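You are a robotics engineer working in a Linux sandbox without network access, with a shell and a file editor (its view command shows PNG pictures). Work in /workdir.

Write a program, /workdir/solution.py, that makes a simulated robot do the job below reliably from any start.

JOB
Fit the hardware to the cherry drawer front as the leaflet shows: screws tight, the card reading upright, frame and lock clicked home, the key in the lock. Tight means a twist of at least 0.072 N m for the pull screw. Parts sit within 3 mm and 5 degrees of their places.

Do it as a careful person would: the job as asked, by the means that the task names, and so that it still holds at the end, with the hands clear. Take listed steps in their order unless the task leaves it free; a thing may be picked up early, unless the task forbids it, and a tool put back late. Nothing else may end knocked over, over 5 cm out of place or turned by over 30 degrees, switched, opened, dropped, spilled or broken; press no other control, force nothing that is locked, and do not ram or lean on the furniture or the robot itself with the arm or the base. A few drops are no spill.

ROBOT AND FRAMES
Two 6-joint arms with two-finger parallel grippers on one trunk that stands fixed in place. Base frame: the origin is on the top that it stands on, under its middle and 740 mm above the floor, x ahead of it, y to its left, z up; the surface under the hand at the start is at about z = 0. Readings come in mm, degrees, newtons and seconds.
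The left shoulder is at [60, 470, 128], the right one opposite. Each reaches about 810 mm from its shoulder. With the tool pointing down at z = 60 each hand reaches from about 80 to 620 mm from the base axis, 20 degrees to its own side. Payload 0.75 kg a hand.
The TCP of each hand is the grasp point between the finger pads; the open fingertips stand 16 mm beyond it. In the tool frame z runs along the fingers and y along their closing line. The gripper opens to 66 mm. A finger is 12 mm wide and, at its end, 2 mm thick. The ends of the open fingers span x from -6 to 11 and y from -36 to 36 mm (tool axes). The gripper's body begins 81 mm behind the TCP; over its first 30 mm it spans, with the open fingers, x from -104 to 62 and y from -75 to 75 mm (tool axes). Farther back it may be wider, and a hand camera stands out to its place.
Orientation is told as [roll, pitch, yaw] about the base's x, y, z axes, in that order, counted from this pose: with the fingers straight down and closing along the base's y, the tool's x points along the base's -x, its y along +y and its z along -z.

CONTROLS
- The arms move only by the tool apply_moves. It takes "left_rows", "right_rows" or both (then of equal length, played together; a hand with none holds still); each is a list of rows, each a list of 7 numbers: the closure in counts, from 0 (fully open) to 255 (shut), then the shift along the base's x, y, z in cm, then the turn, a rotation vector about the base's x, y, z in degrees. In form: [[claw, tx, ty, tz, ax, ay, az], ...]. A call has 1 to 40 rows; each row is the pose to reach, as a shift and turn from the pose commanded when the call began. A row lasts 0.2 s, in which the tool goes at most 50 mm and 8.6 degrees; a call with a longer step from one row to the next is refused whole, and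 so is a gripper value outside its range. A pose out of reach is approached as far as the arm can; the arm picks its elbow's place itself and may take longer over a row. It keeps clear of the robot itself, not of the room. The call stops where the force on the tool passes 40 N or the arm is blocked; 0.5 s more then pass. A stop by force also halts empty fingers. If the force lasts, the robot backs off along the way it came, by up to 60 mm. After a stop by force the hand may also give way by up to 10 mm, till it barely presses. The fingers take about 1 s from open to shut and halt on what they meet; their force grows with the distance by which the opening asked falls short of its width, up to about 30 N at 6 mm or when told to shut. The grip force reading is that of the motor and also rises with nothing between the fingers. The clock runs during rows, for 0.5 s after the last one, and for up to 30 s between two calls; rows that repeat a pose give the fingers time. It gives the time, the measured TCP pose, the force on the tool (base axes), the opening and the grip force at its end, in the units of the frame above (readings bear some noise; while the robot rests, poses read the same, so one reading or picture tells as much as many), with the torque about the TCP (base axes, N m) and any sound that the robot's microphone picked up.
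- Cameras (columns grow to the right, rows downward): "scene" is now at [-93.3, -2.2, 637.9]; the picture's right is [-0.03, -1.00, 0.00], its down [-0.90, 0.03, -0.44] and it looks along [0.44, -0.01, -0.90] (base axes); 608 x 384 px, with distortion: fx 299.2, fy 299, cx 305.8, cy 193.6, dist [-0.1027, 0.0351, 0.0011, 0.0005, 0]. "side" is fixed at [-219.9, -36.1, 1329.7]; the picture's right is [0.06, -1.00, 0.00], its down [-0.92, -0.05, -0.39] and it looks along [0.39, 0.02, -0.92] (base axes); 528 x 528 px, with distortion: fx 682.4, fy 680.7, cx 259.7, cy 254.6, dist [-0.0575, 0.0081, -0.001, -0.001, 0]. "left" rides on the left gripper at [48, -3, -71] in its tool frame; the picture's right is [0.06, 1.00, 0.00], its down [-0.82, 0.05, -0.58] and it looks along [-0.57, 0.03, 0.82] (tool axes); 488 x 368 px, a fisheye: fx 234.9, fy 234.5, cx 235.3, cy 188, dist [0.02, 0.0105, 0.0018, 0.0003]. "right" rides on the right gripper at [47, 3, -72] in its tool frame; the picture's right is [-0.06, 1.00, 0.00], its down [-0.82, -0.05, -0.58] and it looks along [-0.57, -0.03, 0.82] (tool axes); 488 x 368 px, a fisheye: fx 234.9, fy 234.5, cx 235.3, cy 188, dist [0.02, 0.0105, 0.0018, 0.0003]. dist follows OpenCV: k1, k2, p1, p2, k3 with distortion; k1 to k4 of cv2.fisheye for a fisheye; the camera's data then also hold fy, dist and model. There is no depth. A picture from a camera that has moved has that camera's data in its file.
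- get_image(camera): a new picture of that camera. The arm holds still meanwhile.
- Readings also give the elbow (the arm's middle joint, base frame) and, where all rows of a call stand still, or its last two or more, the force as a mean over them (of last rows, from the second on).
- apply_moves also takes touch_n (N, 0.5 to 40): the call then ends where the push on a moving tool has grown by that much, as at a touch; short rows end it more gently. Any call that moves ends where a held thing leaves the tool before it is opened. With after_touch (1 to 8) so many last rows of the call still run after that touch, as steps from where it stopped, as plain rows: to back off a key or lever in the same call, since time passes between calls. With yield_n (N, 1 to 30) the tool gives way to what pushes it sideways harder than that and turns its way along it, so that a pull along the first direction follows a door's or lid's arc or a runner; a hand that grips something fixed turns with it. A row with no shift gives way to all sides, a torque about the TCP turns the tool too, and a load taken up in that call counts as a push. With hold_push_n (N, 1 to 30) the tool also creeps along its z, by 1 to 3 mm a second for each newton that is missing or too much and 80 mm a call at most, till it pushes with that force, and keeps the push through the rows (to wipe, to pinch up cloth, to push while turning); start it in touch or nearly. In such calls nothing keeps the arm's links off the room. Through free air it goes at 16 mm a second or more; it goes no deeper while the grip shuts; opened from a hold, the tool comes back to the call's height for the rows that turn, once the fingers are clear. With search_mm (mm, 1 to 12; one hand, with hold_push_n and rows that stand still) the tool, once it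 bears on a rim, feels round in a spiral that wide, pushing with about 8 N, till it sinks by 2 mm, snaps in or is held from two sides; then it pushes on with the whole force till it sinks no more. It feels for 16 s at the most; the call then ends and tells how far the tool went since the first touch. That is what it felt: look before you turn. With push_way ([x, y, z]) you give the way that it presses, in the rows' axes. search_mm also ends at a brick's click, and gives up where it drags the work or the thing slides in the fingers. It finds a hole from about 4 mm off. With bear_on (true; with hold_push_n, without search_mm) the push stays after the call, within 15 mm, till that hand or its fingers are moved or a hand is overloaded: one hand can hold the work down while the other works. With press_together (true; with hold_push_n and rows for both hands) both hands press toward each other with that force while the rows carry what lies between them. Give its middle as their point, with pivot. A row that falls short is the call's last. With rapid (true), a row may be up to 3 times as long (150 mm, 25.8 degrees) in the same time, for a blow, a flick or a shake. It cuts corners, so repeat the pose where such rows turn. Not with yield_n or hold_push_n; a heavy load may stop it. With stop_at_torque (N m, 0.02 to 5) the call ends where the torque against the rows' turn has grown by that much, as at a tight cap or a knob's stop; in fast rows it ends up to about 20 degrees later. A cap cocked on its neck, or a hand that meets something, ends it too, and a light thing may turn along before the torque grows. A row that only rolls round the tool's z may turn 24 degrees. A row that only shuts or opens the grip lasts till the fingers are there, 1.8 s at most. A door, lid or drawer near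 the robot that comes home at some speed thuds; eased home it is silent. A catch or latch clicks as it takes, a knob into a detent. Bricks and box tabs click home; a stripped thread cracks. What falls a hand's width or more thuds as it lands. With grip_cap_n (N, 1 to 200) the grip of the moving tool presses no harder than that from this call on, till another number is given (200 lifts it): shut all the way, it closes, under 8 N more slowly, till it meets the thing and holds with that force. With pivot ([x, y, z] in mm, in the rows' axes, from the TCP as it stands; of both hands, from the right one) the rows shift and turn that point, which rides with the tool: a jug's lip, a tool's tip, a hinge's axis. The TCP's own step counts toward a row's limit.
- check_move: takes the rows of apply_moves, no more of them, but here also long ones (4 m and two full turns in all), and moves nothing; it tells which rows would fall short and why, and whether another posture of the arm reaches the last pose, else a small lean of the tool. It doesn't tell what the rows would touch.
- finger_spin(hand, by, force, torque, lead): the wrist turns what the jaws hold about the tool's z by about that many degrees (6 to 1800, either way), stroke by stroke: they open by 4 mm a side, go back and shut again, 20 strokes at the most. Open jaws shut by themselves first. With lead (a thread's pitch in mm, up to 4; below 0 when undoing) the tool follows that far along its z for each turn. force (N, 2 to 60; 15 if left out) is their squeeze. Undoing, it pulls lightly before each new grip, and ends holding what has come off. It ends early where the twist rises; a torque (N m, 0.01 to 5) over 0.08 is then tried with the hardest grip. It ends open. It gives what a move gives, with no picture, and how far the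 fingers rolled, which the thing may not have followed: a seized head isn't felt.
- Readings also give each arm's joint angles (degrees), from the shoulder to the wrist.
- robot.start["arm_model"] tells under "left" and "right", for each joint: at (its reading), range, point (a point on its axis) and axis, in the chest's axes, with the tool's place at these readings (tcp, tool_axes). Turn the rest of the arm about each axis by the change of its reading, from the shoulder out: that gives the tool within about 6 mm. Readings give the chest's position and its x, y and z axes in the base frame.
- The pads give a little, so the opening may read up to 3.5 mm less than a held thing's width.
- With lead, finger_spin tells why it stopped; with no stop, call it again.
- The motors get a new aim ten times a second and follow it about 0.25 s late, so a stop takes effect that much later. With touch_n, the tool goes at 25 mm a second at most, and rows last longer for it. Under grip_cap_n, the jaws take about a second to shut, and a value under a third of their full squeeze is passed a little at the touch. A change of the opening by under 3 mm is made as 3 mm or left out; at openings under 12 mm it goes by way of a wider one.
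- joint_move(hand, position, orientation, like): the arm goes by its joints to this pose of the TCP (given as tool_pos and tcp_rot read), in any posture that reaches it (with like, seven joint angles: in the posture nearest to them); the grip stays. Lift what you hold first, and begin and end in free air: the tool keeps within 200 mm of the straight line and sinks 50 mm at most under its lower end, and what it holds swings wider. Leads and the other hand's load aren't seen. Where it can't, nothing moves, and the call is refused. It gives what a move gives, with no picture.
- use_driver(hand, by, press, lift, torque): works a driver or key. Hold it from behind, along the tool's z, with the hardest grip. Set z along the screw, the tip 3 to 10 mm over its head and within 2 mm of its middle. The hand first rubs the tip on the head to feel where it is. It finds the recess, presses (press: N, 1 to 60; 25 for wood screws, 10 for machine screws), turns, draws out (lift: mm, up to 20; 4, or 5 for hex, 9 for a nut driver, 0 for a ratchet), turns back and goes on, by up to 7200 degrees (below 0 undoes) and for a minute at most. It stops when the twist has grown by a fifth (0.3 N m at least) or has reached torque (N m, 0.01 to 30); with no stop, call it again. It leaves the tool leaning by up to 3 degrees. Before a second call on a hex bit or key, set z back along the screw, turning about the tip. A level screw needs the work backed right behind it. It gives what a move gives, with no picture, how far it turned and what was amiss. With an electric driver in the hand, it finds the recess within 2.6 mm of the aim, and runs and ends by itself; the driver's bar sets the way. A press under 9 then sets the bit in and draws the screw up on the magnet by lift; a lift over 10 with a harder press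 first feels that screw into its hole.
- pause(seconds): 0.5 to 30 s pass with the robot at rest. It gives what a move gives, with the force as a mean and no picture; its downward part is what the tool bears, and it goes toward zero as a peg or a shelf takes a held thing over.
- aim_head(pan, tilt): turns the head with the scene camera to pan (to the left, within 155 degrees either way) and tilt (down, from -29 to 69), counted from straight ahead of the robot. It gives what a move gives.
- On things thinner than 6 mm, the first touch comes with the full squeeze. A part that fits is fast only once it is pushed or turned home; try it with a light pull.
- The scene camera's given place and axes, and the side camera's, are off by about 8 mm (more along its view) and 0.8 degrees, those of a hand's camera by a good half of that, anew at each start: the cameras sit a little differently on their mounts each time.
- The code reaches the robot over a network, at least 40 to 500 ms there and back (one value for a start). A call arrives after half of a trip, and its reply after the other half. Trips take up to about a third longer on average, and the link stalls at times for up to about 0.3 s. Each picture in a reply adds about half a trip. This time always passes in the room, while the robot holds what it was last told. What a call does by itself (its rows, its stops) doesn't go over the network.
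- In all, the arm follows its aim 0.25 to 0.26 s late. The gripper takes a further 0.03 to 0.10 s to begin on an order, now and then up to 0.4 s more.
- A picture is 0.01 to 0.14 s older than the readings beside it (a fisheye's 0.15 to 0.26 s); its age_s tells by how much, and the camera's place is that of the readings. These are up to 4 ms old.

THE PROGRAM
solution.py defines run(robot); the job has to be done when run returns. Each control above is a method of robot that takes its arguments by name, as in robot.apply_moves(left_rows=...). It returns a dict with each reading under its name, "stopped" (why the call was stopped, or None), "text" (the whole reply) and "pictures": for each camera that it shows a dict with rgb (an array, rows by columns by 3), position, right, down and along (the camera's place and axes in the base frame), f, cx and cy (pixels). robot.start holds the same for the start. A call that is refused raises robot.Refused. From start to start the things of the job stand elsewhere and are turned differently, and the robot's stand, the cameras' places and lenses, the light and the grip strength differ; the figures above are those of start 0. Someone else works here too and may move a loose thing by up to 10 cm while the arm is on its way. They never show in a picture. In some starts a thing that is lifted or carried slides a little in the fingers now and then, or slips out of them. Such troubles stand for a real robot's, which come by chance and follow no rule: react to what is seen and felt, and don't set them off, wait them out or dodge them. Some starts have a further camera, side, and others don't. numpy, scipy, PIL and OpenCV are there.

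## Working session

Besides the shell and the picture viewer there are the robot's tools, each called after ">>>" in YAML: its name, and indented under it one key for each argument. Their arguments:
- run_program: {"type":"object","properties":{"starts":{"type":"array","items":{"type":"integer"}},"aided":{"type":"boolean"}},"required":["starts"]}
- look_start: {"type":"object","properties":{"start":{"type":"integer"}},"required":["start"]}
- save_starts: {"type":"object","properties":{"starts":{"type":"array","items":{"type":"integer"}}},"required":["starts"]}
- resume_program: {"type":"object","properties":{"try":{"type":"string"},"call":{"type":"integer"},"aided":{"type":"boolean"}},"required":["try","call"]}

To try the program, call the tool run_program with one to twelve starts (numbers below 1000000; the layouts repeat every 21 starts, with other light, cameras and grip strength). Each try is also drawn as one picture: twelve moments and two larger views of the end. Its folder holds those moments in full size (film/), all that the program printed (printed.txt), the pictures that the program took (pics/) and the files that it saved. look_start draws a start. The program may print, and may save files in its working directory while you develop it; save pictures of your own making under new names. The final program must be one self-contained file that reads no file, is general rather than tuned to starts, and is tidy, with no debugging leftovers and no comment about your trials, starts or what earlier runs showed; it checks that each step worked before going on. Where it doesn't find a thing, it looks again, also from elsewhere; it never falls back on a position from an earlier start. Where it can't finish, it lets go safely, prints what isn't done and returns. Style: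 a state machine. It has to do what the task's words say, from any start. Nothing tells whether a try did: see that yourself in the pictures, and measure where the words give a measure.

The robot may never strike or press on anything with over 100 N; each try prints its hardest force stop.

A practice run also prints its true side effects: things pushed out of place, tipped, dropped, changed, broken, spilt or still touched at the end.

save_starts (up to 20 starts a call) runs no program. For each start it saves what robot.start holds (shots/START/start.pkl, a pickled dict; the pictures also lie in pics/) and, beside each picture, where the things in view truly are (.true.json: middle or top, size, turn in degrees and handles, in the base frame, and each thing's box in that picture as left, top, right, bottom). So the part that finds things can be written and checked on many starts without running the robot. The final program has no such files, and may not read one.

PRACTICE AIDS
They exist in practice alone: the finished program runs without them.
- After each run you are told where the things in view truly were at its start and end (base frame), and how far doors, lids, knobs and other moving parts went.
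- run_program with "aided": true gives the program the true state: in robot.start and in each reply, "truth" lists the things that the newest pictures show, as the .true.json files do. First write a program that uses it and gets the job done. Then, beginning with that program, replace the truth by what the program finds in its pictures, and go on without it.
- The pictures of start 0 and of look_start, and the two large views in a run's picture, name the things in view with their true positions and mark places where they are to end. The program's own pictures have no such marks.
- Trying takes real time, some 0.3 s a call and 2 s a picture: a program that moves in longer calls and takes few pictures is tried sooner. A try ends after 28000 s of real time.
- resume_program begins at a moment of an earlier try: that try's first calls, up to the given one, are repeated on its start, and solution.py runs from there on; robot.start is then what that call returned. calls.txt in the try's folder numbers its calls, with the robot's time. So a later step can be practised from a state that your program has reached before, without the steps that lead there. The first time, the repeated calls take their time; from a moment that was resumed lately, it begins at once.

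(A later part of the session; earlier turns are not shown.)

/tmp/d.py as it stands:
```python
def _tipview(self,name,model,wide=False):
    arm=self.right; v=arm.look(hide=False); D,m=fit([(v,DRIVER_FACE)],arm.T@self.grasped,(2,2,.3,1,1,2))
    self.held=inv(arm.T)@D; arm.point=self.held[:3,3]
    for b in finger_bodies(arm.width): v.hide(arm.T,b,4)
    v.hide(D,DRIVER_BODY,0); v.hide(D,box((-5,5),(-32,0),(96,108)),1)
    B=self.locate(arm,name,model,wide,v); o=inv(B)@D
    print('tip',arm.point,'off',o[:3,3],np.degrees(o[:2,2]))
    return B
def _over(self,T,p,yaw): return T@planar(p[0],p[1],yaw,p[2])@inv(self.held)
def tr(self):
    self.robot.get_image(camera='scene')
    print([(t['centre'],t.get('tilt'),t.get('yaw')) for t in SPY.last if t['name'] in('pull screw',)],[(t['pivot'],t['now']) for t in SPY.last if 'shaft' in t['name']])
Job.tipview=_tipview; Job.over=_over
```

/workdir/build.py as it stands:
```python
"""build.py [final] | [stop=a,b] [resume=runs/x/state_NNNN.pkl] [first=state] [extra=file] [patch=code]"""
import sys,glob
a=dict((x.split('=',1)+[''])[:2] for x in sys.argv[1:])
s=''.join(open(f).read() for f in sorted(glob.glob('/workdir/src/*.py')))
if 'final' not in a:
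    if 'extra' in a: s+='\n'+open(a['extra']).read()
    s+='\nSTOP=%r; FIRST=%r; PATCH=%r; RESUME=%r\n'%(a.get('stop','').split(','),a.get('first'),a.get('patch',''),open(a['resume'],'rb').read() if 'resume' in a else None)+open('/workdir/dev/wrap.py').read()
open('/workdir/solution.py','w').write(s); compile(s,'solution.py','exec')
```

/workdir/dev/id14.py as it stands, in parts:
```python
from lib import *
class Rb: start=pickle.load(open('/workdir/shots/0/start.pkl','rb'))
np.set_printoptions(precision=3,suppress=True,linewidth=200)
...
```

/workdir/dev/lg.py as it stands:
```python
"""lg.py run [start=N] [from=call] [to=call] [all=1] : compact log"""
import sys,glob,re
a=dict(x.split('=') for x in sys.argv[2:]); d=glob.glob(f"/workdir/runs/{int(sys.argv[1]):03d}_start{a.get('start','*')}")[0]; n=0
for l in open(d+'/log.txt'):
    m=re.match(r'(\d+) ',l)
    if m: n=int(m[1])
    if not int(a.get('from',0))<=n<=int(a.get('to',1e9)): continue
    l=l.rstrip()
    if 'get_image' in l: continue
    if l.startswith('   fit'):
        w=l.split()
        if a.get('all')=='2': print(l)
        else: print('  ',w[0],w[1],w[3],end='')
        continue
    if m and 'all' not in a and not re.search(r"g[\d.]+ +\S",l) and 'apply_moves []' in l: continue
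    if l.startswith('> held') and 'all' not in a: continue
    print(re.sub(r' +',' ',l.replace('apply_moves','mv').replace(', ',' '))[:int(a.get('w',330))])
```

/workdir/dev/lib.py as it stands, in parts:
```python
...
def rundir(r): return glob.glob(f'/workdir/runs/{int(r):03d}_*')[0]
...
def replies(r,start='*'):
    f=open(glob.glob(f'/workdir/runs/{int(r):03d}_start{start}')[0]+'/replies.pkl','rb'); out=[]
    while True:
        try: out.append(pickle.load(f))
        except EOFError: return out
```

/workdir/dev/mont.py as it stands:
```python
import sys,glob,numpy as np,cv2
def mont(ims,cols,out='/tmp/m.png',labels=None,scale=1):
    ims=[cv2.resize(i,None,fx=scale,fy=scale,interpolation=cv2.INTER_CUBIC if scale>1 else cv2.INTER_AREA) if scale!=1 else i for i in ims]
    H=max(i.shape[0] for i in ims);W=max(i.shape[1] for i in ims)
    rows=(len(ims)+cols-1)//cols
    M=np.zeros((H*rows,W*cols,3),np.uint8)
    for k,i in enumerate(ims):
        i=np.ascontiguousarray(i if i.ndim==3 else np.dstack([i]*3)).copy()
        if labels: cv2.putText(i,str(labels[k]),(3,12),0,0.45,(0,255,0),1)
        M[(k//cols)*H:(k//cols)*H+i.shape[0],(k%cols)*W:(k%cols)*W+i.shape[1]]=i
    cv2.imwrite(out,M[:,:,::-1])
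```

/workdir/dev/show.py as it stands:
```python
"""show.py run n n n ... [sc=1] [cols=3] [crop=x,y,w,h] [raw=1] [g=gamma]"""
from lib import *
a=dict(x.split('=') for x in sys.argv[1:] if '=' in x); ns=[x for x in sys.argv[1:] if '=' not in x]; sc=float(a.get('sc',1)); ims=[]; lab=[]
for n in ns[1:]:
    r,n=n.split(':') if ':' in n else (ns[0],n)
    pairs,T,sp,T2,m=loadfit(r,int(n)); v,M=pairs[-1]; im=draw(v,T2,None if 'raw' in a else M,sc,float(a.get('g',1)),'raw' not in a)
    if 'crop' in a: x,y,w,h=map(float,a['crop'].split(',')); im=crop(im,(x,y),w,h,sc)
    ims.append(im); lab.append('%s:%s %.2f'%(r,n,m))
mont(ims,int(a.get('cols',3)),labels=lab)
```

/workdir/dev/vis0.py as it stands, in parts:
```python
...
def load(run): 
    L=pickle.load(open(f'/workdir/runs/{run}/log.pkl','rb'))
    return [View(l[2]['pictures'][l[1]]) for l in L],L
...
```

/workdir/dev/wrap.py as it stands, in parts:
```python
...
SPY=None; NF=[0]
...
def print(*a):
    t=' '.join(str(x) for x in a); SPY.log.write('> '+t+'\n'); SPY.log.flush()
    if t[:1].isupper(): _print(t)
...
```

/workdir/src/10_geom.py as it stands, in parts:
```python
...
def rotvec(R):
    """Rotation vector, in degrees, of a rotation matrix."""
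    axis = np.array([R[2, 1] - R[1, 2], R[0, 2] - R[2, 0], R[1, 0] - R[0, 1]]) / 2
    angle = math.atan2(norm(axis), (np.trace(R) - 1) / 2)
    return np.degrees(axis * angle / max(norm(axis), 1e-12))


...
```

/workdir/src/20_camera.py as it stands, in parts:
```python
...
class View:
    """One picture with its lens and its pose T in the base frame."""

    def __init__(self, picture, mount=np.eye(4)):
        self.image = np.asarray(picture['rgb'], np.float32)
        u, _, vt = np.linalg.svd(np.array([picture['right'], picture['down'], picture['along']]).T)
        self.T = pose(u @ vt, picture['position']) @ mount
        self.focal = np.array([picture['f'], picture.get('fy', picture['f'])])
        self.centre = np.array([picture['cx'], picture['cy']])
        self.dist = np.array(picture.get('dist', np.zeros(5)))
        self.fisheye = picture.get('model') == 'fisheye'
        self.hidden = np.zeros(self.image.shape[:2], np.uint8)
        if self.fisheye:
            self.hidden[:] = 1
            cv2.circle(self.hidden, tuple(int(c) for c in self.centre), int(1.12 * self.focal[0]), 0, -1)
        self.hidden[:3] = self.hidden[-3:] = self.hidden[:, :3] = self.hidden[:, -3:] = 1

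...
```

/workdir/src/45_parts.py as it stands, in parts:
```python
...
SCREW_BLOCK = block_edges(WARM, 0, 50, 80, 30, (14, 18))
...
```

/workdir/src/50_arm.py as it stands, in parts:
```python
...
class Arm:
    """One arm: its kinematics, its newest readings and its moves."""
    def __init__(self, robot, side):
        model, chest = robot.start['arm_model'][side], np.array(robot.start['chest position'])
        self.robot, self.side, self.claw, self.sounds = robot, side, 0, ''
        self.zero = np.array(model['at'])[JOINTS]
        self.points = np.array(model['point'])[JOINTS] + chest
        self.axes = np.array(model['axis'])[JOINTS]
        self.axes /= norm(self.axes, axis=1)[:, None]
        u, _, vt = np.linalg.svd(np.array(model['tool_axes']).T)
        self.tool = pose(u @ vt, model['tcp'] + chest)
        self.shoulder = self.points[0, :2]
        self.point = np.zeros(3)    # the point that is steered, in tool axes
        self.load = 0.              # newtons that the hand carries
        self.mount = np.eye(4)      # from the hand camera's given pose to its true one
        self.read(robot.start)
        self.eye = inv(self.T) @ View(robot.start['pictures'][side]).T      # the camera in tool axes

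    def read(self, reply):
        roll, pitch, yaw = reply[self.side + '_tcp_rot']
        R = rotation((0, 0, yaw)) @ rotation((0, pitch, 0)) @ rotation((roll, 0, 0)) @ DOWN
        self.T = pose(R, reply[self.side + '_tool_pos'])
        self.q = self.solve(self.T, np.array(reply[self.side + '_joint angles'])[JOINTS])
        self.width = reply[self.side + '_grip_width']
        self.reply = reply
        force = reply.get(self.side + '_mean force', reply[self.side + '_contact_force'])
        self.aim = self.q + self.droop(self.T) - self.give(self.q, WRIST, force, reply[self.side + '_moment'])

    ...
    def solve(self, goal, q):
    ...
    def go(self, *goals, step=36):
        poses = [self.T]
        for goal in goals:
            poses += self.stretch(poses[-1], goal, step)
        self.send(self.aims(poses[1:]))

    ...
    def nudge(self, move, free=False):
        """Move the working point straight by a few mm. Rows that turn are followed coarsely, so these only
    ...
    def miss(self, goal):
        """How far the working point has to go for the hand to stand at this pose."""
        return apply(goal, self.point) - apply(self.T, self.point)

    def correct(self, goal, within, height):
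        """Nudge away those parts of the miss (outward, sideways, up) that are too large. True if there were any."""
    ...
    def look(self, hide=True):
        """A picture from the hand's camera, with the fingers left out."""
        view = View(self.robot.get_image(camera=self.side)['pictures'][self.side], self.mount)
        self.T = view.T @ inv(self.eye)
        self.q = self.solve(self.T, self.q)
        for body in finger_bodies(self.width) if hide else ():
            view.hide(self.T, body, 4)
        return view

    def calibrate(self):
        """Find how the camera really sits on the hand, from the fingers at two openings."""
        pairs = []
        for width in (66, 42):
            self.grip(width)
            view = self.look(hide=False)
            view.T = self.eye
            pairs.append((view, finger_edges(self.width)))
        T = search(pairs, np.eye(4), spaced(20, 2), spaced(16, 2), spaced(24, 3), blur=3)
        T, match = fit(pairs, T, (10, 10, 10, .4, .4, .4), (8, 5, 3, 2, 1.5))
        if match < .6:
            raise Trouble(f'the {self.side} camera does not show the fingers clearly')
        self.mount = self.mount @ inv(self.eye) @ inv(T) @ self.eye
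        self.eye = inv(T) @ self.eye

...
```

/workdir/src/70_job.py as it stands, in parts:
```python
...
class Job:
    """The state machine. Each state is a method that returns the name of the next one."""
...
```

>>> resume_program:
  try: "034_start0"
  call: 126
  aided: true

```text
start 0: the program ran to its end; ended at 260 s after 41 calls; force stops 0; side effects: hw drivers power is still touched; picture: runs/043_start0/film.png
truly, at the start (base frame, mm): cherry drawer front middle [232.0, -15.0, 10.0], turned -83.0 degrees; pull backplate middle [387.0, 289.0, 26.0], turned -88.0 degrees; drawer pull middle [503.0, 293.0, 31.0], turned -88.0 degrees; label card middle [183.0, -358.0, 31.0], turned -52.0 degrees; lock ring middle [328.0, 288.0, 26.0], turned -88.0 degrees; drawer key middle [331.0, 228.0, 25.0], turned -88.0 degrees; pull screw middle [234.0, -257.0, 32.0], turned -78.0 degrees; pull screw middle [273.0, -249.0, 32.0], turned -78.0 degrees; card frame middle [448.0, 291.0, 16.0], turned -88.0 degrees; drawer lock middle [326.0, 348.0, 16.0], turned -88.0 degrees; hardware board middle [413.0, 290.0, 14.0], turned -88.0 degrees; electric cross screwdriver middle [382.0, -285.0, 159.0], turned -99.0 degrees; way bar (green end pushed in: it drives in; red: o middle [377.0, -284.0, 108.0], slid to 5.0 (shut -5.0, open 5.0); electric cross screwdriver shaft middle [383.0, -285.0, 55.0], turned to -0.0 degrees (shut 0.0, open 360.0); screw block middle [253.0, -253.0, 15.0], turned -78.0 degrees; cross screwdriver middle [370.0, -367.0, 101.0], turned -99.0 degrees
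truly, at the end (base frame, mm): cherry drawer front middle [253.0, 3.0, 10.0], turned -5.0 degrees; pull backplate middle [251.0, -31.0, 21.0], turned -5.0 degrees; drawer pull middle [250.0, -31.0, 37.0], turned -5.0 degrees; label card middle [183.0, -358.0, 31.0], turned -52.0 degrees; lock ring middle [328.0, 288.0, 26.0], turned -88.0 degrees; drawer key middle [330.0, 228.0, 25.0], turned -88.0 degrees; pull screw middle [273.0, -249.0, 32.0], turned -78.0 degrees; card frame middle [448.0, 291.0, 16.0], turned -88.0 degrees; drawer lock middle [326.0, 348.0, 16.0], turned -88.0 degrees; electric cross screwdriver middle [269.0, -247.0, 218.0], turned -169.0 degrees; way bar (green end pushed in: it drives in; red: o middle [269.0, -242.0, 168.0], slid to 5.0 (shut -5.0, open 5.0); electric cross screwdriver shaft middle [270.0, -247.0, 114.0], turned to 0.2 degrees (shut 0.0, open 360.0); cross screwdriver middle [370.0, -367.0, 101.0], turned -99.0 degrees; screw block middle [253.0, -253.0, 15.0], turned -78.0 degrees; tool block middle [376.0, -327.0, 35.0], turned -99.0 degrees; card rest middle [183.0, -358.0, 15.0], turned -52.0 degrees
truly, parts that move: way bar (green end pushed in: it drives in; red: o slides from -5 (shut) to 5 (open) mm: 5 at the start, 5 to 5 on the way, 5 at the end; electric cross screwdriver shaft turns from 0 (shut) to 360 (open) degrees: -0 at the start, -0 to 0.2 on the way, 0.2 at the end
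0.    0.   -0.03  0.    0.  ] got [ 0.02 -0.04  0.   -0.06 -0.04]
N 4 [ 0.97 -0.75 -1.05] -> [-0.47  0.79 -0.55] plan [-0.14  0.    0.19  0.   -0.34] got [-0.25  0.01  0.08 -0.03 -0.31]
N 4 [-0.47  0.79 -0.55] -> [-0.12 -0.37 -0.35] plan [0.15 0.   0.05 0.   0.  ] got [0.15 0.03 0.01 0.06 0.04]
N 4 [-0.12 -0.37 -0.35] -> [-0.2  -0.44 -0.35] plan [-0.07  0.    0.    0.    0.  ] got [ 0.01  0.01 -0.01  0.    0.  ]
N 4 [-0.2  -0.44 -0.35] -> [ 0.32 -0.14  0.05] plan [-0.08  0.    0.    0.    0.  ] got [ 0.04 -0.03  0.1  -0.08 -0.02]
N 4 [ 0.32 -0.14  0.05] -> [ 0.18 -0.14  0.05] plan [ 0.    0.    0.    0.   -0.04] got [-0.    0.03 -0.03 -0.    0.  ]
N 5 [-1.38 -2.3   0.65] -> [-0.51  0.06  0.45] plan [-0.43  0.    0.    0.    0.21] got [-0.51 -0.06  0.02  0.05  0.12]
N 5 [-0.51  0.06  0.45] -> [-0.04  0.2   0.55] plan [0.   0.   0.05 0.   0.  ] got [ 0.    0.08 -0.06 -0.03  0.12]
N 6 [-0.36  1.27  2.63] -> [0.73 0.77 0.42] plan [ 0.23  0.   -0.51  0.    0.57] got [ 0.13 -0.05 -0.37 -0.03  0.56]
N 6 [0.73 0.77 0.42] -> [-0.32  0.08  0.43] plan [ 0.15  0.    0.    0.   -0.11] got [ 0.1   0.03 -0.03  0.03 -0.14]
N 6 [-0.32  0.08  0.43] -> [-0.32  0.08  0.43] plan [0.   0.   0.03 0.   0.  ] got [0. 0. 0. 0. 0.]
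N 6 [-0.32  0.08  0.43] -> [-0.03  0.07  0.63] plan [0.   0.   0.03 0.   0.  ] got [ 0.   -0.05  0.09  0.   -0.04]
N 7 [0.82 0.46 2.01] -> [ 0.46  0.12 -0.29] plan [ 0.09  0.   -0.39  0.    0.27] got [ 0.07  0.06 -0.5   0.    0.44]
N 7 [ 0.46  0.12 -0.29] -> [ 0.09  0.28 -0.39] plan [ 0.    0.   -0.04  0.    0.  ] got [ 0.04 -0.03  0.01 -0.06 -0.06]
N 8 [ 2.66 -1.03 -3.02] -> [0.98 0.2  1.78] plan [-0.18  0.    0.58  0.   -1.  ] got [-0.29  0.01  0.9   0.05 -1.19]
N 8 [0.98 0.2  1.78] -> [0.91 0.13 0.18] plan [ 0.    0.   -0.34  0.    0.2 ] got [ 0.01  0.   -0.31 -0.    0.31]
N 8 [0.91 0.13 0.18] -> [0.48 0.14 0.28] plan [ 0.    0.    0.    0.   -0.15] got [-0.    0.08 -0.06  0.   -0.02]
N 8 [0.48 0.14 0.28] -> [0.41 0.07 0.28] plan [ 0.    0.    0.    0.   -0.07] got [ 0.01  0.01 -0.01 -0.    0.  ]
N 8 [0.41 0.07 0.28] -> [0.13 0.08 0.78] plan [ 0.    0.    0.    0.   -0.07] got [-0.    0.06  0.04  0.   -0.09]
N 9 [-3.4   0.49  3.35] -> [-0.27  0.51  0.34] plan [ 0.09  0.   -0.64  0.    1.19] got [ 0.02 -0.01 -0.56 -0.02  1.07]
N 9 [-0.27  0.51  0.34] -> [-0.36 -0.13  0.14] plan [0.09 0.   0.   0.   0.  ] got [ 0.12  0.01 -0.05  0.    0.04]
N 9 [-0.36 -0.13  0.14] -> [-0.21  0.01  0.04] plan [0.   0.   0.   0.   0.06] got [-0.03 -0.03  0.01 -0.    0.02]
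```

```bash
cd /workdir && cat /tmp/d.py - > /tmp/x.py <<'E'
def tr(self):
    self.robot.get_image(camera='scene')
    print('truth',[(t['centre'],t.get('tilt')) for t in SPY.last if t['name'] in('pull screw',)],[(t['pivot'],t['now']) for t in SPY.last if 'shaft' in t['name']])
def _peek2(self):
    arm=self.right; B=self.places['screws']; self.grasped=self.held; arm.load=3.4
    arm.go(self.over(B,(45,20,88),-90),step=30)
    B=self.tipview('screws',SCREW_BLOCK,True)
    for y in (20,-20):
        arm.go(self.over(B,(0,y,52),-90),step=20)
        for z in (47,44.5):
            B=self.tipview('screws',SCREW_BLOCK)
            for i in range(7):
                if not arm.correct(self.over(B,(0,y,z),-90),.3,.8): break
        B=self.tipview('screws',SCREW_BLOCK)
        for i in range(7):
            if not arm.correct(self.over(B,(0,y,44.2),-90),.25,.6): break
        tr(self)
        for z in (42.5,41,39.5,38.5):
            arm.nudge(arm.miss(self.over(B,(0,y,z),-90))); print('miss',arm.miss(self.over(B,(0,y,43),-90))); tr(self)
        self.tipview('screws',SCREW_BLOCK)
        for z in (41,43,46,50,55,60):
            arm.nudge(arm.miss(self.over(B,(0,y,z),-90))); print('miss',arm.miss(self.over(B,(0,y,43),-90))); tr(self)
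        self.tipview('screws',SCREW_BLOCK)
        if any(t['name']=='pull screw' and t['centre'][2]>40 for t in SPY.last): break
    return 'done'
Job.peek2=_peek2
E
python3 build.py resume=runs/034_start0/state_0108.pkl extra=/tmp/x.py
```

```text
(no output)
```

>>> resume_program:
  try: "034_start0"
  call: 126
  aided: true

```text
start 0: the program ran to its end; ended at 289 s after 86 calls; force stops 0; side effects: hw drivers power is still touched; picture: runs/044_start0/film.png
truly, at the start (base frame, mm): cherry drawer front middle [232.0, -15.0, 10.0], turned -83.0 degrees; pull backplate middle [387.0, 289.0, 26.0], turned -88.0 degrees; drawer pull middle [503.0, 293.0, 31.0], turned -88.0 degrees; label card middle [183.0, -358.0, 31.0], turned -52.0 degrees; lock ring middle [328.0, 288.0, 26.0], turned -88.0 degrees; drawer key middle [331.0, 228.0, 25.0], turned -88.0 degrees; pull screw middle [234.0, -257.0, 32.0], turned -78.0 degrees; pull screw middle [273.0, -249.0, 32.0], turned -78.0 degrees; card frame middle [448.0, 291.0, 16.0], turned -88.0 degrees; drawer lock middle [326.0, 348.0, 16.0], turned -88.0 degrees; hardware board middle [413.0, 290.0, 14.0], turned -88.0 degrees; electric cross screwdriver middle [382.0, -285.0, 159.0], turned -99.0 degrees; way bar (green end pushed in: it drives in; red: o middle [377.0, -284.0, 108.0], slid to 5.0 (shut -5.0, open 5.0); electric cross screwdriver shaft middle [383.0, -285.0, 55.0], turned to -0.0 degrees (shut 0.0, open 360.0); screw block middle [253.0, -253.0, 15.0], turned -78.0 degrees; cross screwdriver middle [370.0, -367.0, 101.0], turned -99.0 degrees
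truly, at the end (base frame, mm): cherry drawer front middle [253.0, 3.0, 10.0], turned -5.0 degrees; pull backplate middle [251.0, -31.0, 21.0], turned -5.0 degrees; drawer pull middle [250.0, -31.0, 37.0], turned -5.0 degrees; label card middle [183.0, -358.0, 31.0], turned -52.0 degrees; lock ring middle [328.0, 288.0, 26.0], turned -88.0 degrees; drawer key middle [330.0, 228.0, 25.0], turned -88.0 degrees; pull screw middle [273.0, -249.0, 32.0], turned -78.0 degrees; card frame middle [448.0, 291.0, 16.0], turned -88.0 degrees; drawer lock middle [326.0, 348.0, 16.0], turned -88.0 degrees; electric cross screwdriver middle [230.0, -256.0, 212.0], turned -168.0 degrees; way bar (green end pushed in: it drives in; red: o middle [230.0, -251.0, 162.0], slid to 5.0 (shut -5.0, open 5.0); electric cross screwdriver shaft middle [231.0, -256.0, 108.0], turned to 0.3 degrees (shut 0.0, open 360.0); cross screwdriver middle [370.0, -367.0, 101.0], turned -99.0 degrees; screw block middle [253.0, -253.0, 15.0], turned -78.0 degrees; card rest middle [183.0, -358.0, 15.0], turned -52.0 degrees; tool block middle [376.0, -327.0, 35.0], turned -99.0 degrees
truly, parts that move: way bar (green end pushed in: it drives in; red: o slides from -5 (shut) to 5 (open) mm: 5 at the start, 5 to 5 on the way, 5 at the end; electric cross screwdriver shaft turns from 0 (shut) to 360 (open) degrees: -0 at the start, -0 to 0.3 on the way, 0.3 at the end
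```

```bash
cd /workdir && python3 dev/lg.py 44 w=200
```

```text
109 190.9 pause [('seconds' 0.5)]
110 192.0 pause [('seconds' 0.5)]
=== peek2 after call 110 t=192.0
   fit1 _tipview 0.94   fit2 locate 1.00> tip [ -2.69 1.47 163.61] off [37.46 19.48 85.14] [0.43 0.26]
   fit3 _tipview 0.97   fit4 locate 1.00> tip [ -2.69 1.45 163.61] off [-1.6 19.11 53.21] [0.03 0.08]
   fit5 _tipview 0.97   fit6 locate 1.00> tip [ -2.71 1.51 163.61] off [-1.17 19.69 47.16] [ 0.07 -0.05]
   fit7 _tipview 0.95   fit8 locate 1.00> tip [ -2.75 1.52 163.62] off [-1.58 19.83 44.68] [ 0.1 -0.09]
> truth [([273.0 -249.0 32.0] 0)] [([272.0 -247.0 46.0] 0.2)]
> miss [-0.89 0.36 0.91]
> truth [([273.0 -249.0 32.0] 0)] [([272.0 -248.0 44.0] 0.2)]
> miss [-0.29 -0.14 1.11]
> truth [([273.0 -249.0 32.0] 0)] [([272.0 -247.0 44.0] 0.2)]
> miss [-1.34 -1.52 2.31]
> truth [([273.0 -249.0 32.0] 3)] [([273.0 -246.0 42.0] 0.2)]
> miss [-1.54 -1.32 2.31]
> truth [([273.0 -249.0 32.0] 3)] [([273.0 -246.0 42.0] 0.2)]
   fit9 _tipview 0.95   fit10 locate 1.00> tip [ -2.71 1.52 163.61] off [-2.07 20.96 40.7 ] [ 0.33 -0.32]
> miss [-0.33 -0.26 2.11]
> truth [([273.0 -249.0 32.0] 1)] [([272.0 -247.0 42.0] 0.3)]
> miss [0.32 1.01 1.51]
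> truth [([273.0 -249.0 32.0] 1)] [([271.0 -248.0 43.0] 0.3)]
> miss [ 0.18 0.23 -3.09]
> truth [([273.0 -249.0 32.0] 1)] [([272.0 -248.0 48.0] 0.3)]
> miss [-0.02 -0.17 -6.19]
> truth [([273.0 -249.0 32.0] 1)] [([272.0 -248.0 51.0] 0.3)]
> miss [ -0.1 0.66 -11.19]
> truth [([273.0 -249.0 32.0] 1)] [([272.0 -248.0 56.0] 0.3)]
> miss [ -0.28 -0.19 -17.09]
> truth [([273.0 -249.0 32.0] 1)] [([272.0 -247.0 62.0] 0.3)]
   fit11 _tipview 0.97   fit12 locate 1.00> tip [ -2.69 1.43 163.62] off [-1.18 19.41 59.78] [0.03 0.14]
   fit13 _tipview 0.95   fit14 locate 1.00> tip [ -2.71 1.24 163.64] off [ -1.5 -19.94 51.57] [-0.26 0.12]
   fit15 _tipview 0.95   fit16 locate 1.00> tip [ -2.71 1.33 163.63] off [ -0.72 -20.95 46.58] [-0.18 0.28]
   fit17 _tipview 0.95   fit18 locate 1.00> tip [ -2.65 1.28 163.63] off [ -1.17 -20.65 44.64] [-0.07 0.23]
> truth [([273.0 -249.0 32.0] 1)] [([234.0 -255.0 45.0] 0.3)]
> miss [0.07 0.19 0.25]
> truth [([273.0 -249.0 32.0] 1)] [([232.0 -256.0 43.0] 0.3)]
> miss [-0.05 -0.35 0.85]
> truth [([273.0 -249.0 32.0] 0)] [([233.0 -255.0 43.0] 0.3)]
> miss [-0.19 -0.63 2.75]
> truth [([273.0 -249.0 32.0] 0)] [([233.0 -255.0 41.0] 0.3)]
> miss [-0.29 -0.63 3.85]
> truth [([273.0 -249.0 32.0] 0)] [([233.0 -255.0 40.0] 0.3)]
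   fit19 _tipview 0.97   fit20 locate 1.00> tip [ -2.79 1.28 163.64] off [ -1.88 -20.34 39.44] [0.07 0.08]
> miss [0.15 0.72 2.16]
> truth [([273.0 -249.0 32.0] 0)] [([232.0 -256.0 41.0] 0.3)]
> miss [0.53 0.88 1.26]
> truth [([273.0 -249.0 32.0] 0)] [([232.0 -256.0 43.0] 0.3)]
> miss [ 0.95 1.32 -2.25]
> truth [([273.0 -249.0 32.0] 0)] [([232.0 -257.0 46.0] 0.3)]
> miss [ 0.33 0.78 -6.74]
> truth [([273.0 -249.0 32.0] 0)] [([232.0 -256.0 50.0] 0.3)]
> miss [ -0.07 0.48 -11.24]
> truth [([273.0 -249.0 32.0] 0)] [([233.0 -256.0 55.0] 0.3)]
> miss [ 0.94 0.72 -15.45]
> truth [([273.0 -249.0 32.0] 0)] [([232.0 -256.0 59.0] 0.3)]
   fit21 _tipview 0.97   fit22 locate 1.00> tip [ -2.75 1.19 163.63] off [ -0.75 -21.42 58.52] [-0.2 0.49]
real 151 s
```

```bash
cd /workdir && python3 dev/lg.py 44 all=2 w=170 | grep -v "^> tru" | head -48 | cut -c1-190; python3 dev/show.py 44 2 4 8 18 cols=2 sc=1.4
```

```text
109 190.9 pause [('seconds' 0.5)]
110 192.0 pause [('seconds' 0.5)]
=== peek2 after call 110 t=192.0
111 196.2 mv [] r [278.9 -290.4 249.9] [-0.9 1.0 -79.7] F[3.9 4.0 -0.4] w41.7 g30.3
   fit1 _tipview match 0.94 d [-0.21 -0.69  0.03] [-0.55  0.11 -0.23] at [ 276.89 -289.2    86.25] yaw -170.05 tilt [ 0.25 -0.66]
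   fit2 locate match 1.00 d [ 1.11 -0.57  1.24] [0.14 0.27 1.09] at [ 250.69 -255.75    1.24] yaw -78.91 tilt [-0.08 -0.29]
> tip [ -2.69 1.47 163.61] off [37.46 19.48 85.14] [0.43 0.26]
113 198.4 mv [] r [270.2 -252.0 217.4] [-0.7 0.6 -78.7] F[3.8 2.6 1.1] w41.7 g29.9
   fit3 _tipview match 0.97 d [-0.19 -0.69  0.03] [-0.56  0.09 -0.81] at [ 269.46 -251.8    53.55] yaw -169.67 tilt [-0.01 -0.31]
   fit4 locate match 1.00 d [ 1.13  0.21 -0.95] [ 0.02 -0.    0.1 ] at [ 251.12 -256.81    0.28] yaw -78.81 tilt [-0.1  -0.29]
> tip [ -2.69 1.45 163.61] off [-1.6 19.11 53.21] [0.03 0.08]
115 200.7 mv [] r [271.4 -251.8 212.5] [-0.4 0.8 -78.8] F[-0.1 1.0 -0.7] w41.7 g30.3
116 202.5 mv [] r [271.1 -252.1 212.5] [-0.5 0.7 -78.8] F[-2.0 -1.9 -5.1] w41.7 g29.4
117 204.3 mv [] r [271.3 -252.0 211.9] [-0.5 0.7 -78.8] F[1.5 1.5 -0.1] w41.7 g29.6
118 205.9 mv [] r [271.2 -252.2 211.7] [-0.5 0.7 -78.8] F[1.9 1.3 -2.1] w41.7 g30.1
119 207.5 mv [] r [270.8 -252.5 211.8] [-0.6 0.6 -78.8] F[-2.6 -2.0 -5.1] w41.7 g30.2
120 209.1 mv [] r [271.0 -252.3 211.7] [-0.6 0.7 -78.8] F[-0.5 0.6 -2.5] w41.7 g29.7
   fit5 _tipview match 0.97 d [-0.25 -0.67  0.02] [-0.55  0.1  -0.75] at [ 270.33 -251.83   47.9 ] yaw -169.68 tilt [-0.12 -0.37]
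   fit6 locate match 1.00 d [1.32 0.25 0.39] [-0.01 -0.    0.09] at [ 251.33 -256.59    0.68] yaw -78.72 tilt [-0.09 -0.29]
> tip [ -2.71 1.51 163.61] off [-1.17 19.69 47.16] [ 0.07 -0.05]
122 211.0 mv [] r [271.3 -252.8 208.7] [-0.5 0.7 -78.8] F[0.8 1.9 -1.0] w41.7 g29.6
123 212.6 mv [] r [270.6 -252.3 208.7] [-0.5 0.7 -78.7] F[0.9 -0.3 -2.0] w41.7 g30.5
   fit7 _tipview match 0.95 d [-0.26 -0.63  0.02] [-0.53  0.11 -0.67] at [ 270.07 -251.86   45.06] yaw -169.49 tilt [-0.17 -0.4 ]
   fit8 locate match 1.00 d [ 1.83 -0.41 -0.36] [ 0.01 -0.   -0.2 ] at [ 251.   -256.99    0.31] yaw -78.92 tilt [-0.1  -0.29]
> tip [ -2.75 1.52 163.62] off [-1.58 19.83 44.68] [ 0.1 -0.09]
125 214.5 mv [] r [270.2 -252.7 208.7] [-0.7 0.6 -78.7] F[0.2 -0.2 -0.5] w41.7 g29.7
126 216.1 mv [] r [270.3 -252.7 208.8] [-0.7 0.6 -78.7] F[-0.8 -1.5 -4.8] w41.7 g30.1
127 217.7 mv [] r [270.7 -252.3 208.8] [-0.5 0.7 -78.7] F[-0.9 -0.3 -3.6] w41.7 g29.9
128 219.2 mv [] r [270.6 -252.3 208.8] [-0.5 0.7 -78.7] F[-3.3 -2.9 -7.4] w41.7 g29.5
129 220.8 mv [] r [270.4 -252.5 208.4] [-0.6 0.7 -78.7] F[2.1 0.8 -1.5] w41.7 g29.8
131 222.7 mv [] r [271.2 -253.0 206.1] [-0.5 0.7 -78.8] F[1.3 0.2 -3.2] w41.7 g29.8
> miss [-0.89 0.36 0.91]
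133 224.4 mv [] r [270.6 -252.5 205.9] [-0.5 0.7 -78.7] F[1.2 0.3 -1.6] w41.7 g30.1
> miss [-0.29 -0.14 1.11]
135 226.4 mv [] r [271.2 -251.8 204.7] [-0.3 0.9 -78.7] F[1.3 0.8 -0.1] w41.7 g29.6
> miss [-1.34 -1.52 2.31]
137 228.2 mv [] r [271.4 -252.0 204.7] [-0.3 0.9 -78.7] F[-1.2 -1.5 -1.1] w41.7 g30.0
> miss [-1.54 -1.32 2.31]
   fit9 _tipview match 0.95 d [-0.26 -0.68  0.02] [-0.55  0.11 -0.76] at [ 271.41 -250.95   40.89] yaw -169.62 tilt [-0.35 -0.66]
   fit10 locate match 1.00 d [ 2.98  0.35 -0.19] [-0.   -0.01  0.27] at [ 251.34 -256.9     0.13] yaw -78.65 tilt [-0.1  -0.28]
> tip [ -2.71 1.52 163.61] off [-2.07 20.96 40.7 ] [ 0.33 -0.32]
140 230.3 mv [] r [270.7 -252.7 204.9] [-0.5 0.8 -78.7] F[-1.3 0.8 -3.9] w41.7 g29.8
> miss [-0.33 -0.26 2.11]
142 232.2 mv [] r [270.5 -253.3 205.5] [-0.7 0.6 -78.7] F[-1.1 -1.4 -4.3] w41.7 g29.4
> miss [0.32 1.01 1.51]
144 234.3 mv [] r [270.7 -252.8 210.1] [-0.7 0.7 -78.7] F[-1.7 -1.2 -4.9] w41.7 g30.2
> miss [ 0.18 0.23 -3.09]
146 236.5 mv [] r [270.9 -252.4 213.2] [-0.7 0.7 -78.7] F[-2.0 -3.2 -5.4] w41.7 g30.2
```

View /tmp/m.png

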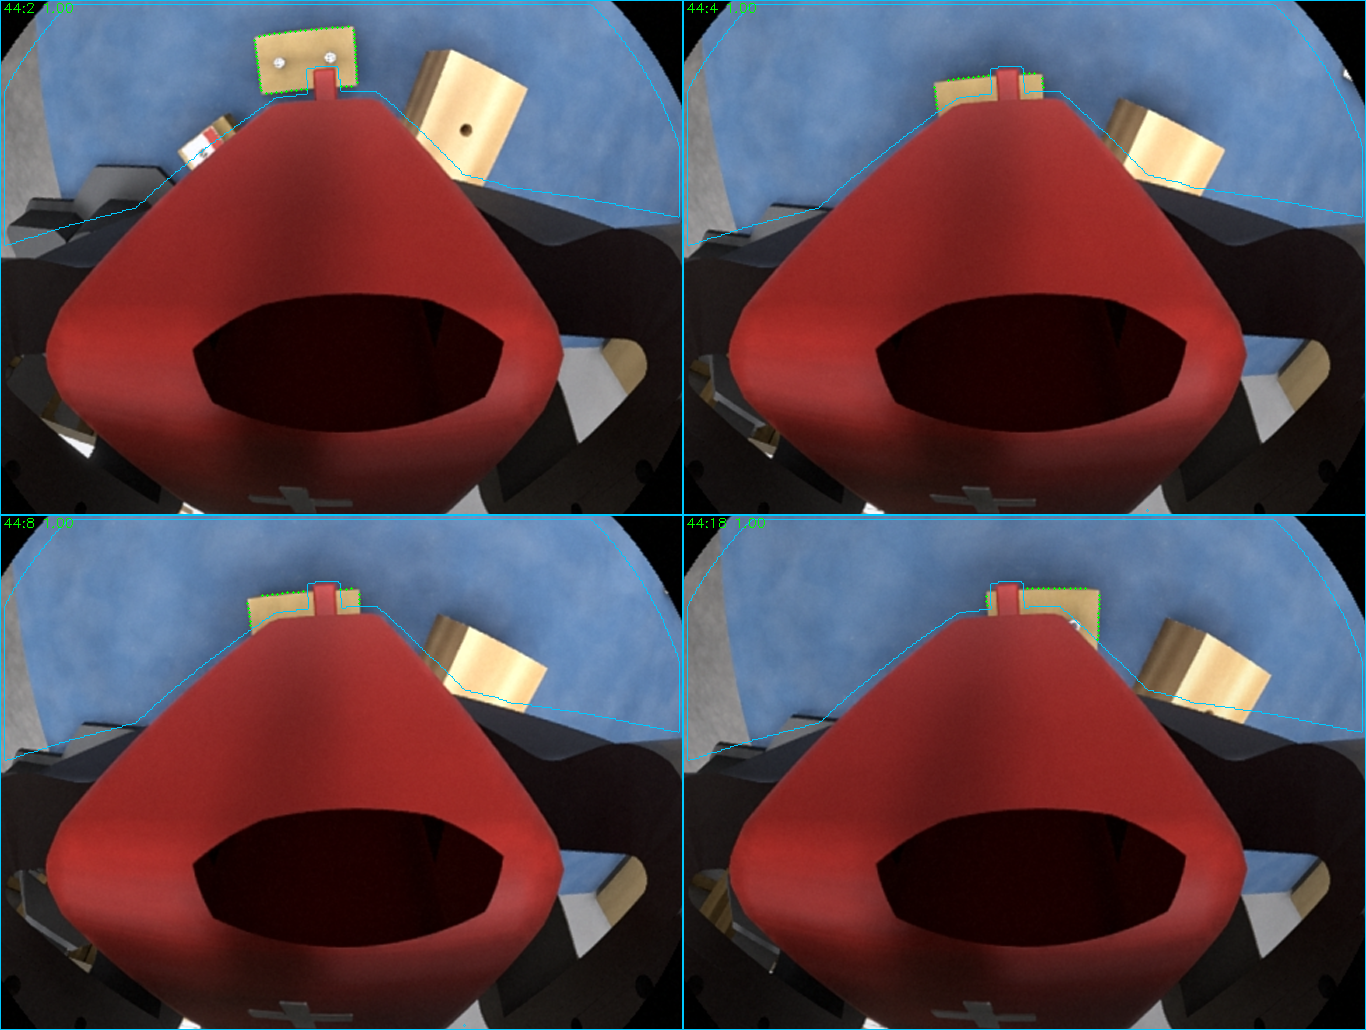

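```bash
cd /workdir && cat dev/lib.py | head -40; ls runs/044_start0/pics | head -5; cat runs/044_start0/pics/$(ls runs/044_start0/pics | grep right.json | head -1); echo; cat start0/pics/000_right.json
```

```text
import sys,pickle,time,glob,os; sys.path.insert(0,'/workdir/dev')
from mont import mont
exec(''.join(open(f).read() for f in sorted(glob.glob('/workdir/src/*.py'))))
np.set_printoptions(precision=2,suppress=True,linewidth=170)
def rundir(r): return glob.glob(f'/workdir/runs/{int(r):03d}_*')[0]
def loadfit(r,n):
    who,ps,T,spread,T2,m=pickle.load(open(f'{rundir(r)}/fit{n:03d}.pkl','rb')); pairs=[]
    for d,M in ps:
        v=View.__new__(View); v.__dict__.update(d); v.image=v.image.astype(np.float32); pairs.append((v,M))
    return pairs,T,spread,T2,m
def draw(v,T,M,sc=1.5,gamma=1,mask=True):
    im=(255*(v.image/255)**gamma).astype(np.uint8)
    im=cv2.resize(im,None,fx=sc,fy=sc,interpolation=cv2.INTER_CUBIC)
    if mask:
        c,_=cv2.findContours(cv2.resize(v.hidden,None,fx=sc,fy=sc,interpolation=0),cv2.RETR_LIST,cv2.CHAIN_APPROX_NONE); cv2.drawContours(im,c,-1,(0,200,255),1)
    if M is not None:
        P,uv,n,ok=find_edges(v,T,M,1.5)
        if len(P):
            p=v.pixels(T,P); ok=ok&(abs(((p-uv)*n).sum(1))<.9)
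            for q,o in zip((p+.5)*sc-.5,ok): cv2.circle(im,(int(round(q[0])),int(round(q[1]))),1,(0,255,0) if o else (255,0,255),-1)
    return im
def crop(im,c,w,h,sc):
    x,y=int(c[0]*sc),int(c[1]*sc); w=int(w*sc);h=int(h*sc)
    return np.pad(im,((h,h),(w,w),(0,0)))[y+h//2:y+h//2+h,x+w//2:x+w//2+w]
from scipy.optimize import least_squares
def dims(views,make,p0,sd=1.5,spread=(3,3,3,1,1,1),verbose=True):
    """views: [(view,T)], make(p,i)->edge model; joint fit of named dims and poses"""
    names=list(p0); p=np.array([p0[k] for k in names],float); n=len(p); x=np.r_[p,np.zeros(6*len(views))]
    D=lambda x:dict(zip(names,x[:n]))
    for reach in(4,3,2,1.5,1.5):
        obs=[]
        for i,(v,T) in enumerate(views):
            M=make(D(x),i); Ti=nudged(T,x[n+6*i:n+6*i+6]); P,uv,nr,ok=find_edges(v,Ti,M,reach)
            idx=np.array([np.argmin(norm(M[:,:3]-q,axis=1)) for q in P[ok]],int); obs.append((idx,uv[ok],nr[ok]))
        def res(x):
            r=[((v.pixels(nudged(T,x[n+6*i:n+6*i+6]),make(D(x),i)[idx,:3])-uv)*nr).sum(1) for i,((v,T),(idx,uv,nr)) in enumerate(zip(views,obs))]
            return np.r_[np.concatenate(r),.3*(x[:n]-p)/sd,.3*x[n:]/np.tile(spread,len(views))]
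        s=least_squares(res,x,loss='cauchy',f_scale=.4); x=s.x
    e=np.sqrt(np.diag(inv(s.jac.T@s.jac)))*.3
    if verbose: print({k:'%.2f±%.2f'%(a,b) for k,a,b in zip(names,x,e)},'med',np.median(abs(s.fun)).round(2))
161_right.json
161_right.png
164_right.json
164_right.png
172_right.json
{"position": [274.6, -243.2, 322.0], "right": [0.9926, 0.1204, -0.0162], "down": [0.1087, -0.8206, 0.561], "along": [0.0542, -0.5587, -0.8276], "f": 234.9, "cx": 235.3, "cy": 188.0, "fy": 234.5, "dist": [0.02, 0.0105, 0.0018, 0.0003], "model": "fisheye", "age_s": 0.178}
{"position": [302.1, -58.1, 284.3], "right": [0.0577, 0.9982, -0.0128], "down": [0.8216, -0.0402, 0.5686], "along": [0.5671, -0.0434, -0.8225], "f": 234.9, "cx": 235.3, "cy": 188.0, "fy": 234.5, "dist": [0.02, 0.0105, 0.0018, 0.0003], "model": "fisheye", "age_s": 0.189}
```

```bash
cd /workdir/dev && cat > eye.py <<'E'
from lib import *
import json
class Rb: start=pickle.load(open('/workdir/shots/0/start.pkl','rb'))
for run,s in((44,'right'),(34,'right'),(32,'left')):
    arm=Arm(Rb,s); print('eye0',arm.eye[:3,3]); k=0
    try: R=replies(run)
    except Exception as e: print(e); continue
    fs=sorted(glob.glob(rundir(run)+f'/fit*.pkl'))
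    pics=sorted(glob.glob(rundir(run)+f'/pics/*_{s}.json'))
    looks=[]
    for n,c,kw,r in R:
        if s+'_tool_pos' in r: arm.read(r); last=r
        if c=='get_image' and kw['camera']==s: looks.append((n,arm.T.copy(),last[s+'_tcp_rot']))
    for (n,T,rot),p in list(zip(looks[::-1],pics[::-1]))[::-1][:12]:
        d=json.load(open(p)); d['rgb']=np.zeros((10,10,3)); E=inv(T)@View(d).T@inv(arm.eye)
        print(n,os.path.basename(p),rot,E[:3,3],rotvec(E[:3,:3]))
E
python3 eye.py; python3 - <<'E'
import pickle,numpy as np,sys
sys.path.insert(0,'/workdir/dev')
from lib import *
d=pickle.load(open('/workdir/runs/034_start0/state_0108.pkl','rb'))[3]
class Rb: start=pickle.load(open('/workdir/shots/0/start.pkl','rb'))
for s in('left','right'):
    a=Arm(Rb,s); E=a.eye@d[s]['mount']@inv(d[s]['eye']); print(E[:3,3],rotvec(E[:3,:3]))
E
```

```text
eye0 [ 47.22   3.91 -71.34]
112 161_right.json [-0.9, 1.0, -79.7] [ 1.28 -0.76  0.05] [-0.04  0.03 -0.02]
114 164_right.json [-0.7, 0.6, -78.7] [ 1.23 -0.3   0.23] [-0.06  0.03  0.02]
121 172_right.json [-0.6, 0.7, -78.8] [ 1.36 -0.53  0.18] [-0.06 -0.02 -0.  ]
124 175_right.json [-0.5, 0.7, -78.7] [ 1.23 -0.52  0.02] [ 0.    0.02 -0.02]
139 191_right.json [-0.3, 0.9, -78.7] [ 1.12 -0.54  0.19] [-0.03  0.02  0.02]
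152 204_right.json [-0.7, 0.6, -78.7] [ 1.05 -0.58  0.11] [-0.    0.02 -0.01]
154 206_right.json [-0.6, 0.3, -77.9] [ 1.15 -0.27 -0.11] [0.01 0.04 0.05]
162 215_right.json [-0.8, 0.4, -78.0] [ 0.95 -0.46  0.05] [-0.02  0.04 -0.03]
164 217_right.json [-0.7, 0.5, -78.0] [ 1.21 -0.64  0.13] [ 0.    0.02 -0.01]
181 235_right.json [-0.6, 0.7, -78.0] [ 1.34 -0.56 -0.22] [-0.07 -0.02 -0.01]
194 248_right.json [-0.9, 0.4, -77.9] [ 1.12 -0.14 -0.19] [0.   0.   0.04]
eye0 [ 47.22   3.91 -71.34]
[Errno 2] No such file or directory: '/workdir/runs/034_start0/replies.pkl'
eye0 [ 47.61  -2.12 -70.  ]
[Errno 2] No such file or directory: '/workdir/runs/032_start0/replies.pkl'
[ 0.  0. -0.] [-0. -0.  0.]
[-0.  0. -0.] [ 0. -0. -0.]
```

```bash
cd /workdir && python3 - <<'E'
s=open('src/50_arm.py').read()
s=s.replace("        self.mount = np.eye(4)      # from the hand camera's given pose to its true one\n","")
s=s.replace("""['pictures'][self.side], self.mount)
        self.T = view.T @ inv(self.eye)
        self.q = self.solve(self.T, self.q)
""","""['pictures'][self.side])
        view.T = self.T @ self.eye
""")
s=s.replace("        self.mount = self.mount @ inv(self.eye) @ inv(T) @ self.eye\n","")
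open('src/50_arm.py','w').write(s)
s=open('src/20_camera.py').read()
s=s.replace("picture, mount=np.eye(4)","picture").replace("picture['position']) @ mount","picture['position'])")
open('src/20_camera.py','w').write(s)
E
python3 build.py resume=runs/034_start0/state_0108.pkl extra=/tmp/x.py
```

```text
(no output)
```

>>> resume_program:
  try: "034_start0"
  call: 126
  aided: true

```text
start 0: the program ran to its end; ended at 282 s after 82 calls; force stops 0; side effects: hw drivers power is still touched; picture: runs/045_start0/film.png
truly, at the start (base frame, mm): cherry drawer front middle [232.0, -15.0, 10.0], turned -83.0 degrees; pull backplate middle [387.0, 289.0, 26.0], turned -88.0 degrees; drawer pull middle [503.0, 293.0, 31.0], turned -88.0 degrees; label card middle [183.0, -358.0, 31.0], turned -52.0 degrees; lock ring middle [328.0, 288.0, 26.0], turned -88.0 degrees; drawer key middle [331.0, 228.0, 25.0], turned -88.0 degrees; pull screw middle [234.0, -257.0, 32.0], turned -78.0 degrees; pull screw middle [273.0, -249.0, 32.0], turned -78.0 degrees; card frame middle [448.0, 291.0, 16.0], turned -88.0 degrees; drawer lock middle [326.0, 348.0, 16.0], turned -88.0 degrees; hardware board middle [413.0, 290.0, 14.0], turned -88.0 degrees; electric cross screwdriver middle [382.0, -285.0, 159.0], turned -99.0 degrees; way bar (green end pushed in: it drives in; red: o middle [377.0, -284.0, 108.0], slid to 5.0 (shut -5.0, open 5.0); electric cross screwdriver shaft middle [383.0, -285.0, 55.0], turned to -0.0 degrees (shut 0.0, open 360.0); screw block middle [253.0, -253.0, 15.0], turned -78.0 degrees; cross screwdriver middle [370.0, -367.0, 101.0], turned -99.0 degrees
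truly, at the end (base frame, mm): cherry drawer front middle [253.0, 3.0, 10.0], turned -5.0 degrees; pull backplate middle [251.0, -31.0, 21.0], turned -5.0 degrees; drawer pull middle [250.0, -31.0, 37.0], turned -5.0 degrees; label card middle [183.0, -358.0, 31.0], turned -52.0 degrees; lock ring middle [328.0, 288.0, 26.0], turned -88.0 degrees; drawer key middle [330.0, 228.0, 25.0], turned -88.0 degrees; pull screw middle [273.0, -249.0, 32.0], turned -78.0 degrees; card frame middle [448.0, 291.0, 16.0], turned -88.0 degrees; drawer lock middle [326.0, 348.0, 16.0], turned -88.0 degrees; electric cross screwdriver middle [232.0, -256.0, 215.0], turned -168.0 degrees; way bar (green end pushed in: it drives in; red: o middle [232.0, -252.0, 164.0], slid to 5.0 (shut -5.0, open 5.0); electric cross screwdriver shaft middle [234.0, -256.0, 111.0], turned to 0.2 degrees (shut 0.0, open 360.0); cross screwdriver middle [370.0, -367.0, 101.0], turned -99.0 degrees; screw block middle [253.0, -253.0, 15.0], turned -78.0 degrees; card rest middle [183.0, -358.0, 15.0], turned -52.0 degrees; tool block middle [376.0, -327.0, 35.0], turned -99.0 degrees
truly, parts that move: way bar (green end pushed in: it drives in; red: o slides from -5 (shut) to 5 (open) mm: 5 at the start, 5 to 5 on the way, 5 at the end; electric cross screwdriver shaft turns from 0 (shut) to 360 (open) degrees: -0 at the start, -0 to 0.2 on the way, 0.2 at the end
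```

```bash
cd /workdir && python3 dev/lg.py 45 w=200
```

```text
109 190.9 pause [('seconds' 0.5)]
110 192.0 pause [('seconds' 0.5)]
=== peek2 after call 110 t=192.0
   fit1 _tipview 0.94   fit2 locate 1.00> tip [ -2.7 1.36 163.61] off [37.47 18.86 85.19] [0.46 0.3 ]
   fit3 _tipview 0.94   fit4 locate 1.00> tip [ -2.94 0.79 163.66] off [-0.54 19.86 53.17] [0.07 0.26]
   fit5 _tipview 0.95   fit6 locate 1.00> tip [ -2.71 1.41 163.62] off [-0.29 21.07 46.85] [ 0.17 -0.06]
   fit7 _tipview 0.97   fit8 locate 1.00> tip [ -2.7 1.51 163.62] off [ 0.51 20.03 44.86] [0.08 0.11]
> truth [([273.0 -249.0 32.0] 0)] [([273.0 -248.0 47.0] 0.2)]
> miss [0.19 0.44 1.54]
> truth [([273.0 -249.0 32.0] 0)] [([272.0 -248.0 44.0] 0.2)]
> miss [ 0.65 -0.84 1.74]
> truth [([273.0 -249.0 32.0] 0)] [([272.0 -248.0 43.0] 0.2)]
> miss [-1.45 -0.43 2.34]
> truth [([273.0 -249.0 32.0] 0)] [([274.0 -248.0 43.0] 0.2)]
> miss [-0.83 0.3 4.14]
> truth [([273.0 -249.0 32.0] 2)] [([273.0 -248.0 41.0] 0.2)]
   fit9 _tipview 0.95   fit10 locate 1.00> tip [ -2.76 1.52 163.62] off [ 0.19 20.44 38.92] [ 0.14 -0.09]
> miss [0.05 0.86 2.15]
> truth [([273.0 -249.0 32.0] 0)] [([273.0 -249.0 43.0] 0.2)]
> miss [0.63 0.82 0.84]
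> truth [([273.0 -249.0 32.0] 0)] [([272.0 -249.0 45.0] 0.2)]
> miss [ 0.33 0.82 -2.56]
> truth [([273.0 -249.0 32.0] 0)] [([272.0 -249.0 48.0] 0.2)]
> miss [ 0.05 -0.34 -5.85]
> truth [([273.0 -249.0 32.0] 0)] [([272.0 -248.0 51.0] 0.2)]
> miss [ 0.85 0.55 -11.46]
> truth [([273.0 -249.0 32.0] 0)] [([272.0 -249.0 57.0] 0.2)]
> miss [ -0.45 0.16 -16.75]
> truth [([273.0 -249.0 32.0] 0)] [([273.0 -248.0 62.0] 0.2)]
   fit11 _tipview 0.95   fit12 locate 1.00> tip [ -2.7 1.44 163.62] off [ 0.05 20.33 59.98] [0.07 0.14]
   fit13 _tipview 0.94   fit14 locate 1.00> tip [ -2.72 1.25 163.64] off [ 0.54 -19.49 51.72] [-0.43 0.31]
   fit15 _tipview 0.95   fit16 locate 1.00> tip [ -2.72 1.39 163.64] off [ 0.19 -19.78 47.64] [-0.41 0.17]
   fit17 _tipview 0.97   fit18 locate 1.00> tip [ -2.67 1.24 163.63] off [ 0.28 -20.19 44.38] [-0.39 0.23]
> truth [([273.0 -249.0 32.0] 0)] [([233.0 -257.0 45.0] 0.2)]
> miss [-0.67 -0.39 0.33]
> truth [([273.0 -249.0 32.0] 0)] [([234.0 -256.0 44.0] 0.2)]
> miss [-0.43 -0.41 2.03]
> truth [([273.0 -249.0 32.0] 0)] [([234.0 -256.0 42.0] 0.2)]
> miss [-1.13 0.39 3.43]
> truth [([273.0 -249.0 32.0] 0)] [([234.0 -257.0 41.0] 0.2)]
> miss [-1.25 -0.34 3.63]
> truth [([273.0 -249.0 32.0] 0)] [([234.0 -256.0 41.0] 0.2)]
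   fit19 _tipview 0.92   fit20 locate 1.00> tip [ -2.74 1.07 163.64] off [ 0.07 -19.42 39.68] [-0.12 0.13]
> miss [0.42 1.09 2.73]
> truth [([273.0 -249.0 32.0] 0)] [([233.0 -257.0 41.0] 0.2)]
> miss [0.32 0.99 0.13]
> truth [([273.0 -249.0 32.0] 0)] [([233.0 -257.0 44.0] 0.2)]
> miss [ 0.74 1.63 -1.57]
> truth [([273.0 -249.0 32.0] 0)] [([233.0 -258.0 46.0] 0.2)]
> miss [ 0.02 0.49 -6.27]
> truth [([273.0 -249.0 32.0] 0)] [([233.0 -257.0 50.0] 0.2)]
> miss [ 0.3 0.35 -10.87]
> truth [([273.0 -249.0 32.0] 0)] [([233.0 -257.0 55.0] 0.2)]
> miss [ -0.67 0.09 -17.57]
> truth [([273.0 -249.0 32.0] 0)] [([234.0 -257.0 62.0] 0.2)]
   fit21 _tipview 0.95   fit22 locate 1.00> tip [ -2.65 1.33 163.62] off [ 0.13 -18.69 60.72] [-0.26 0.37]
real 127 s
```

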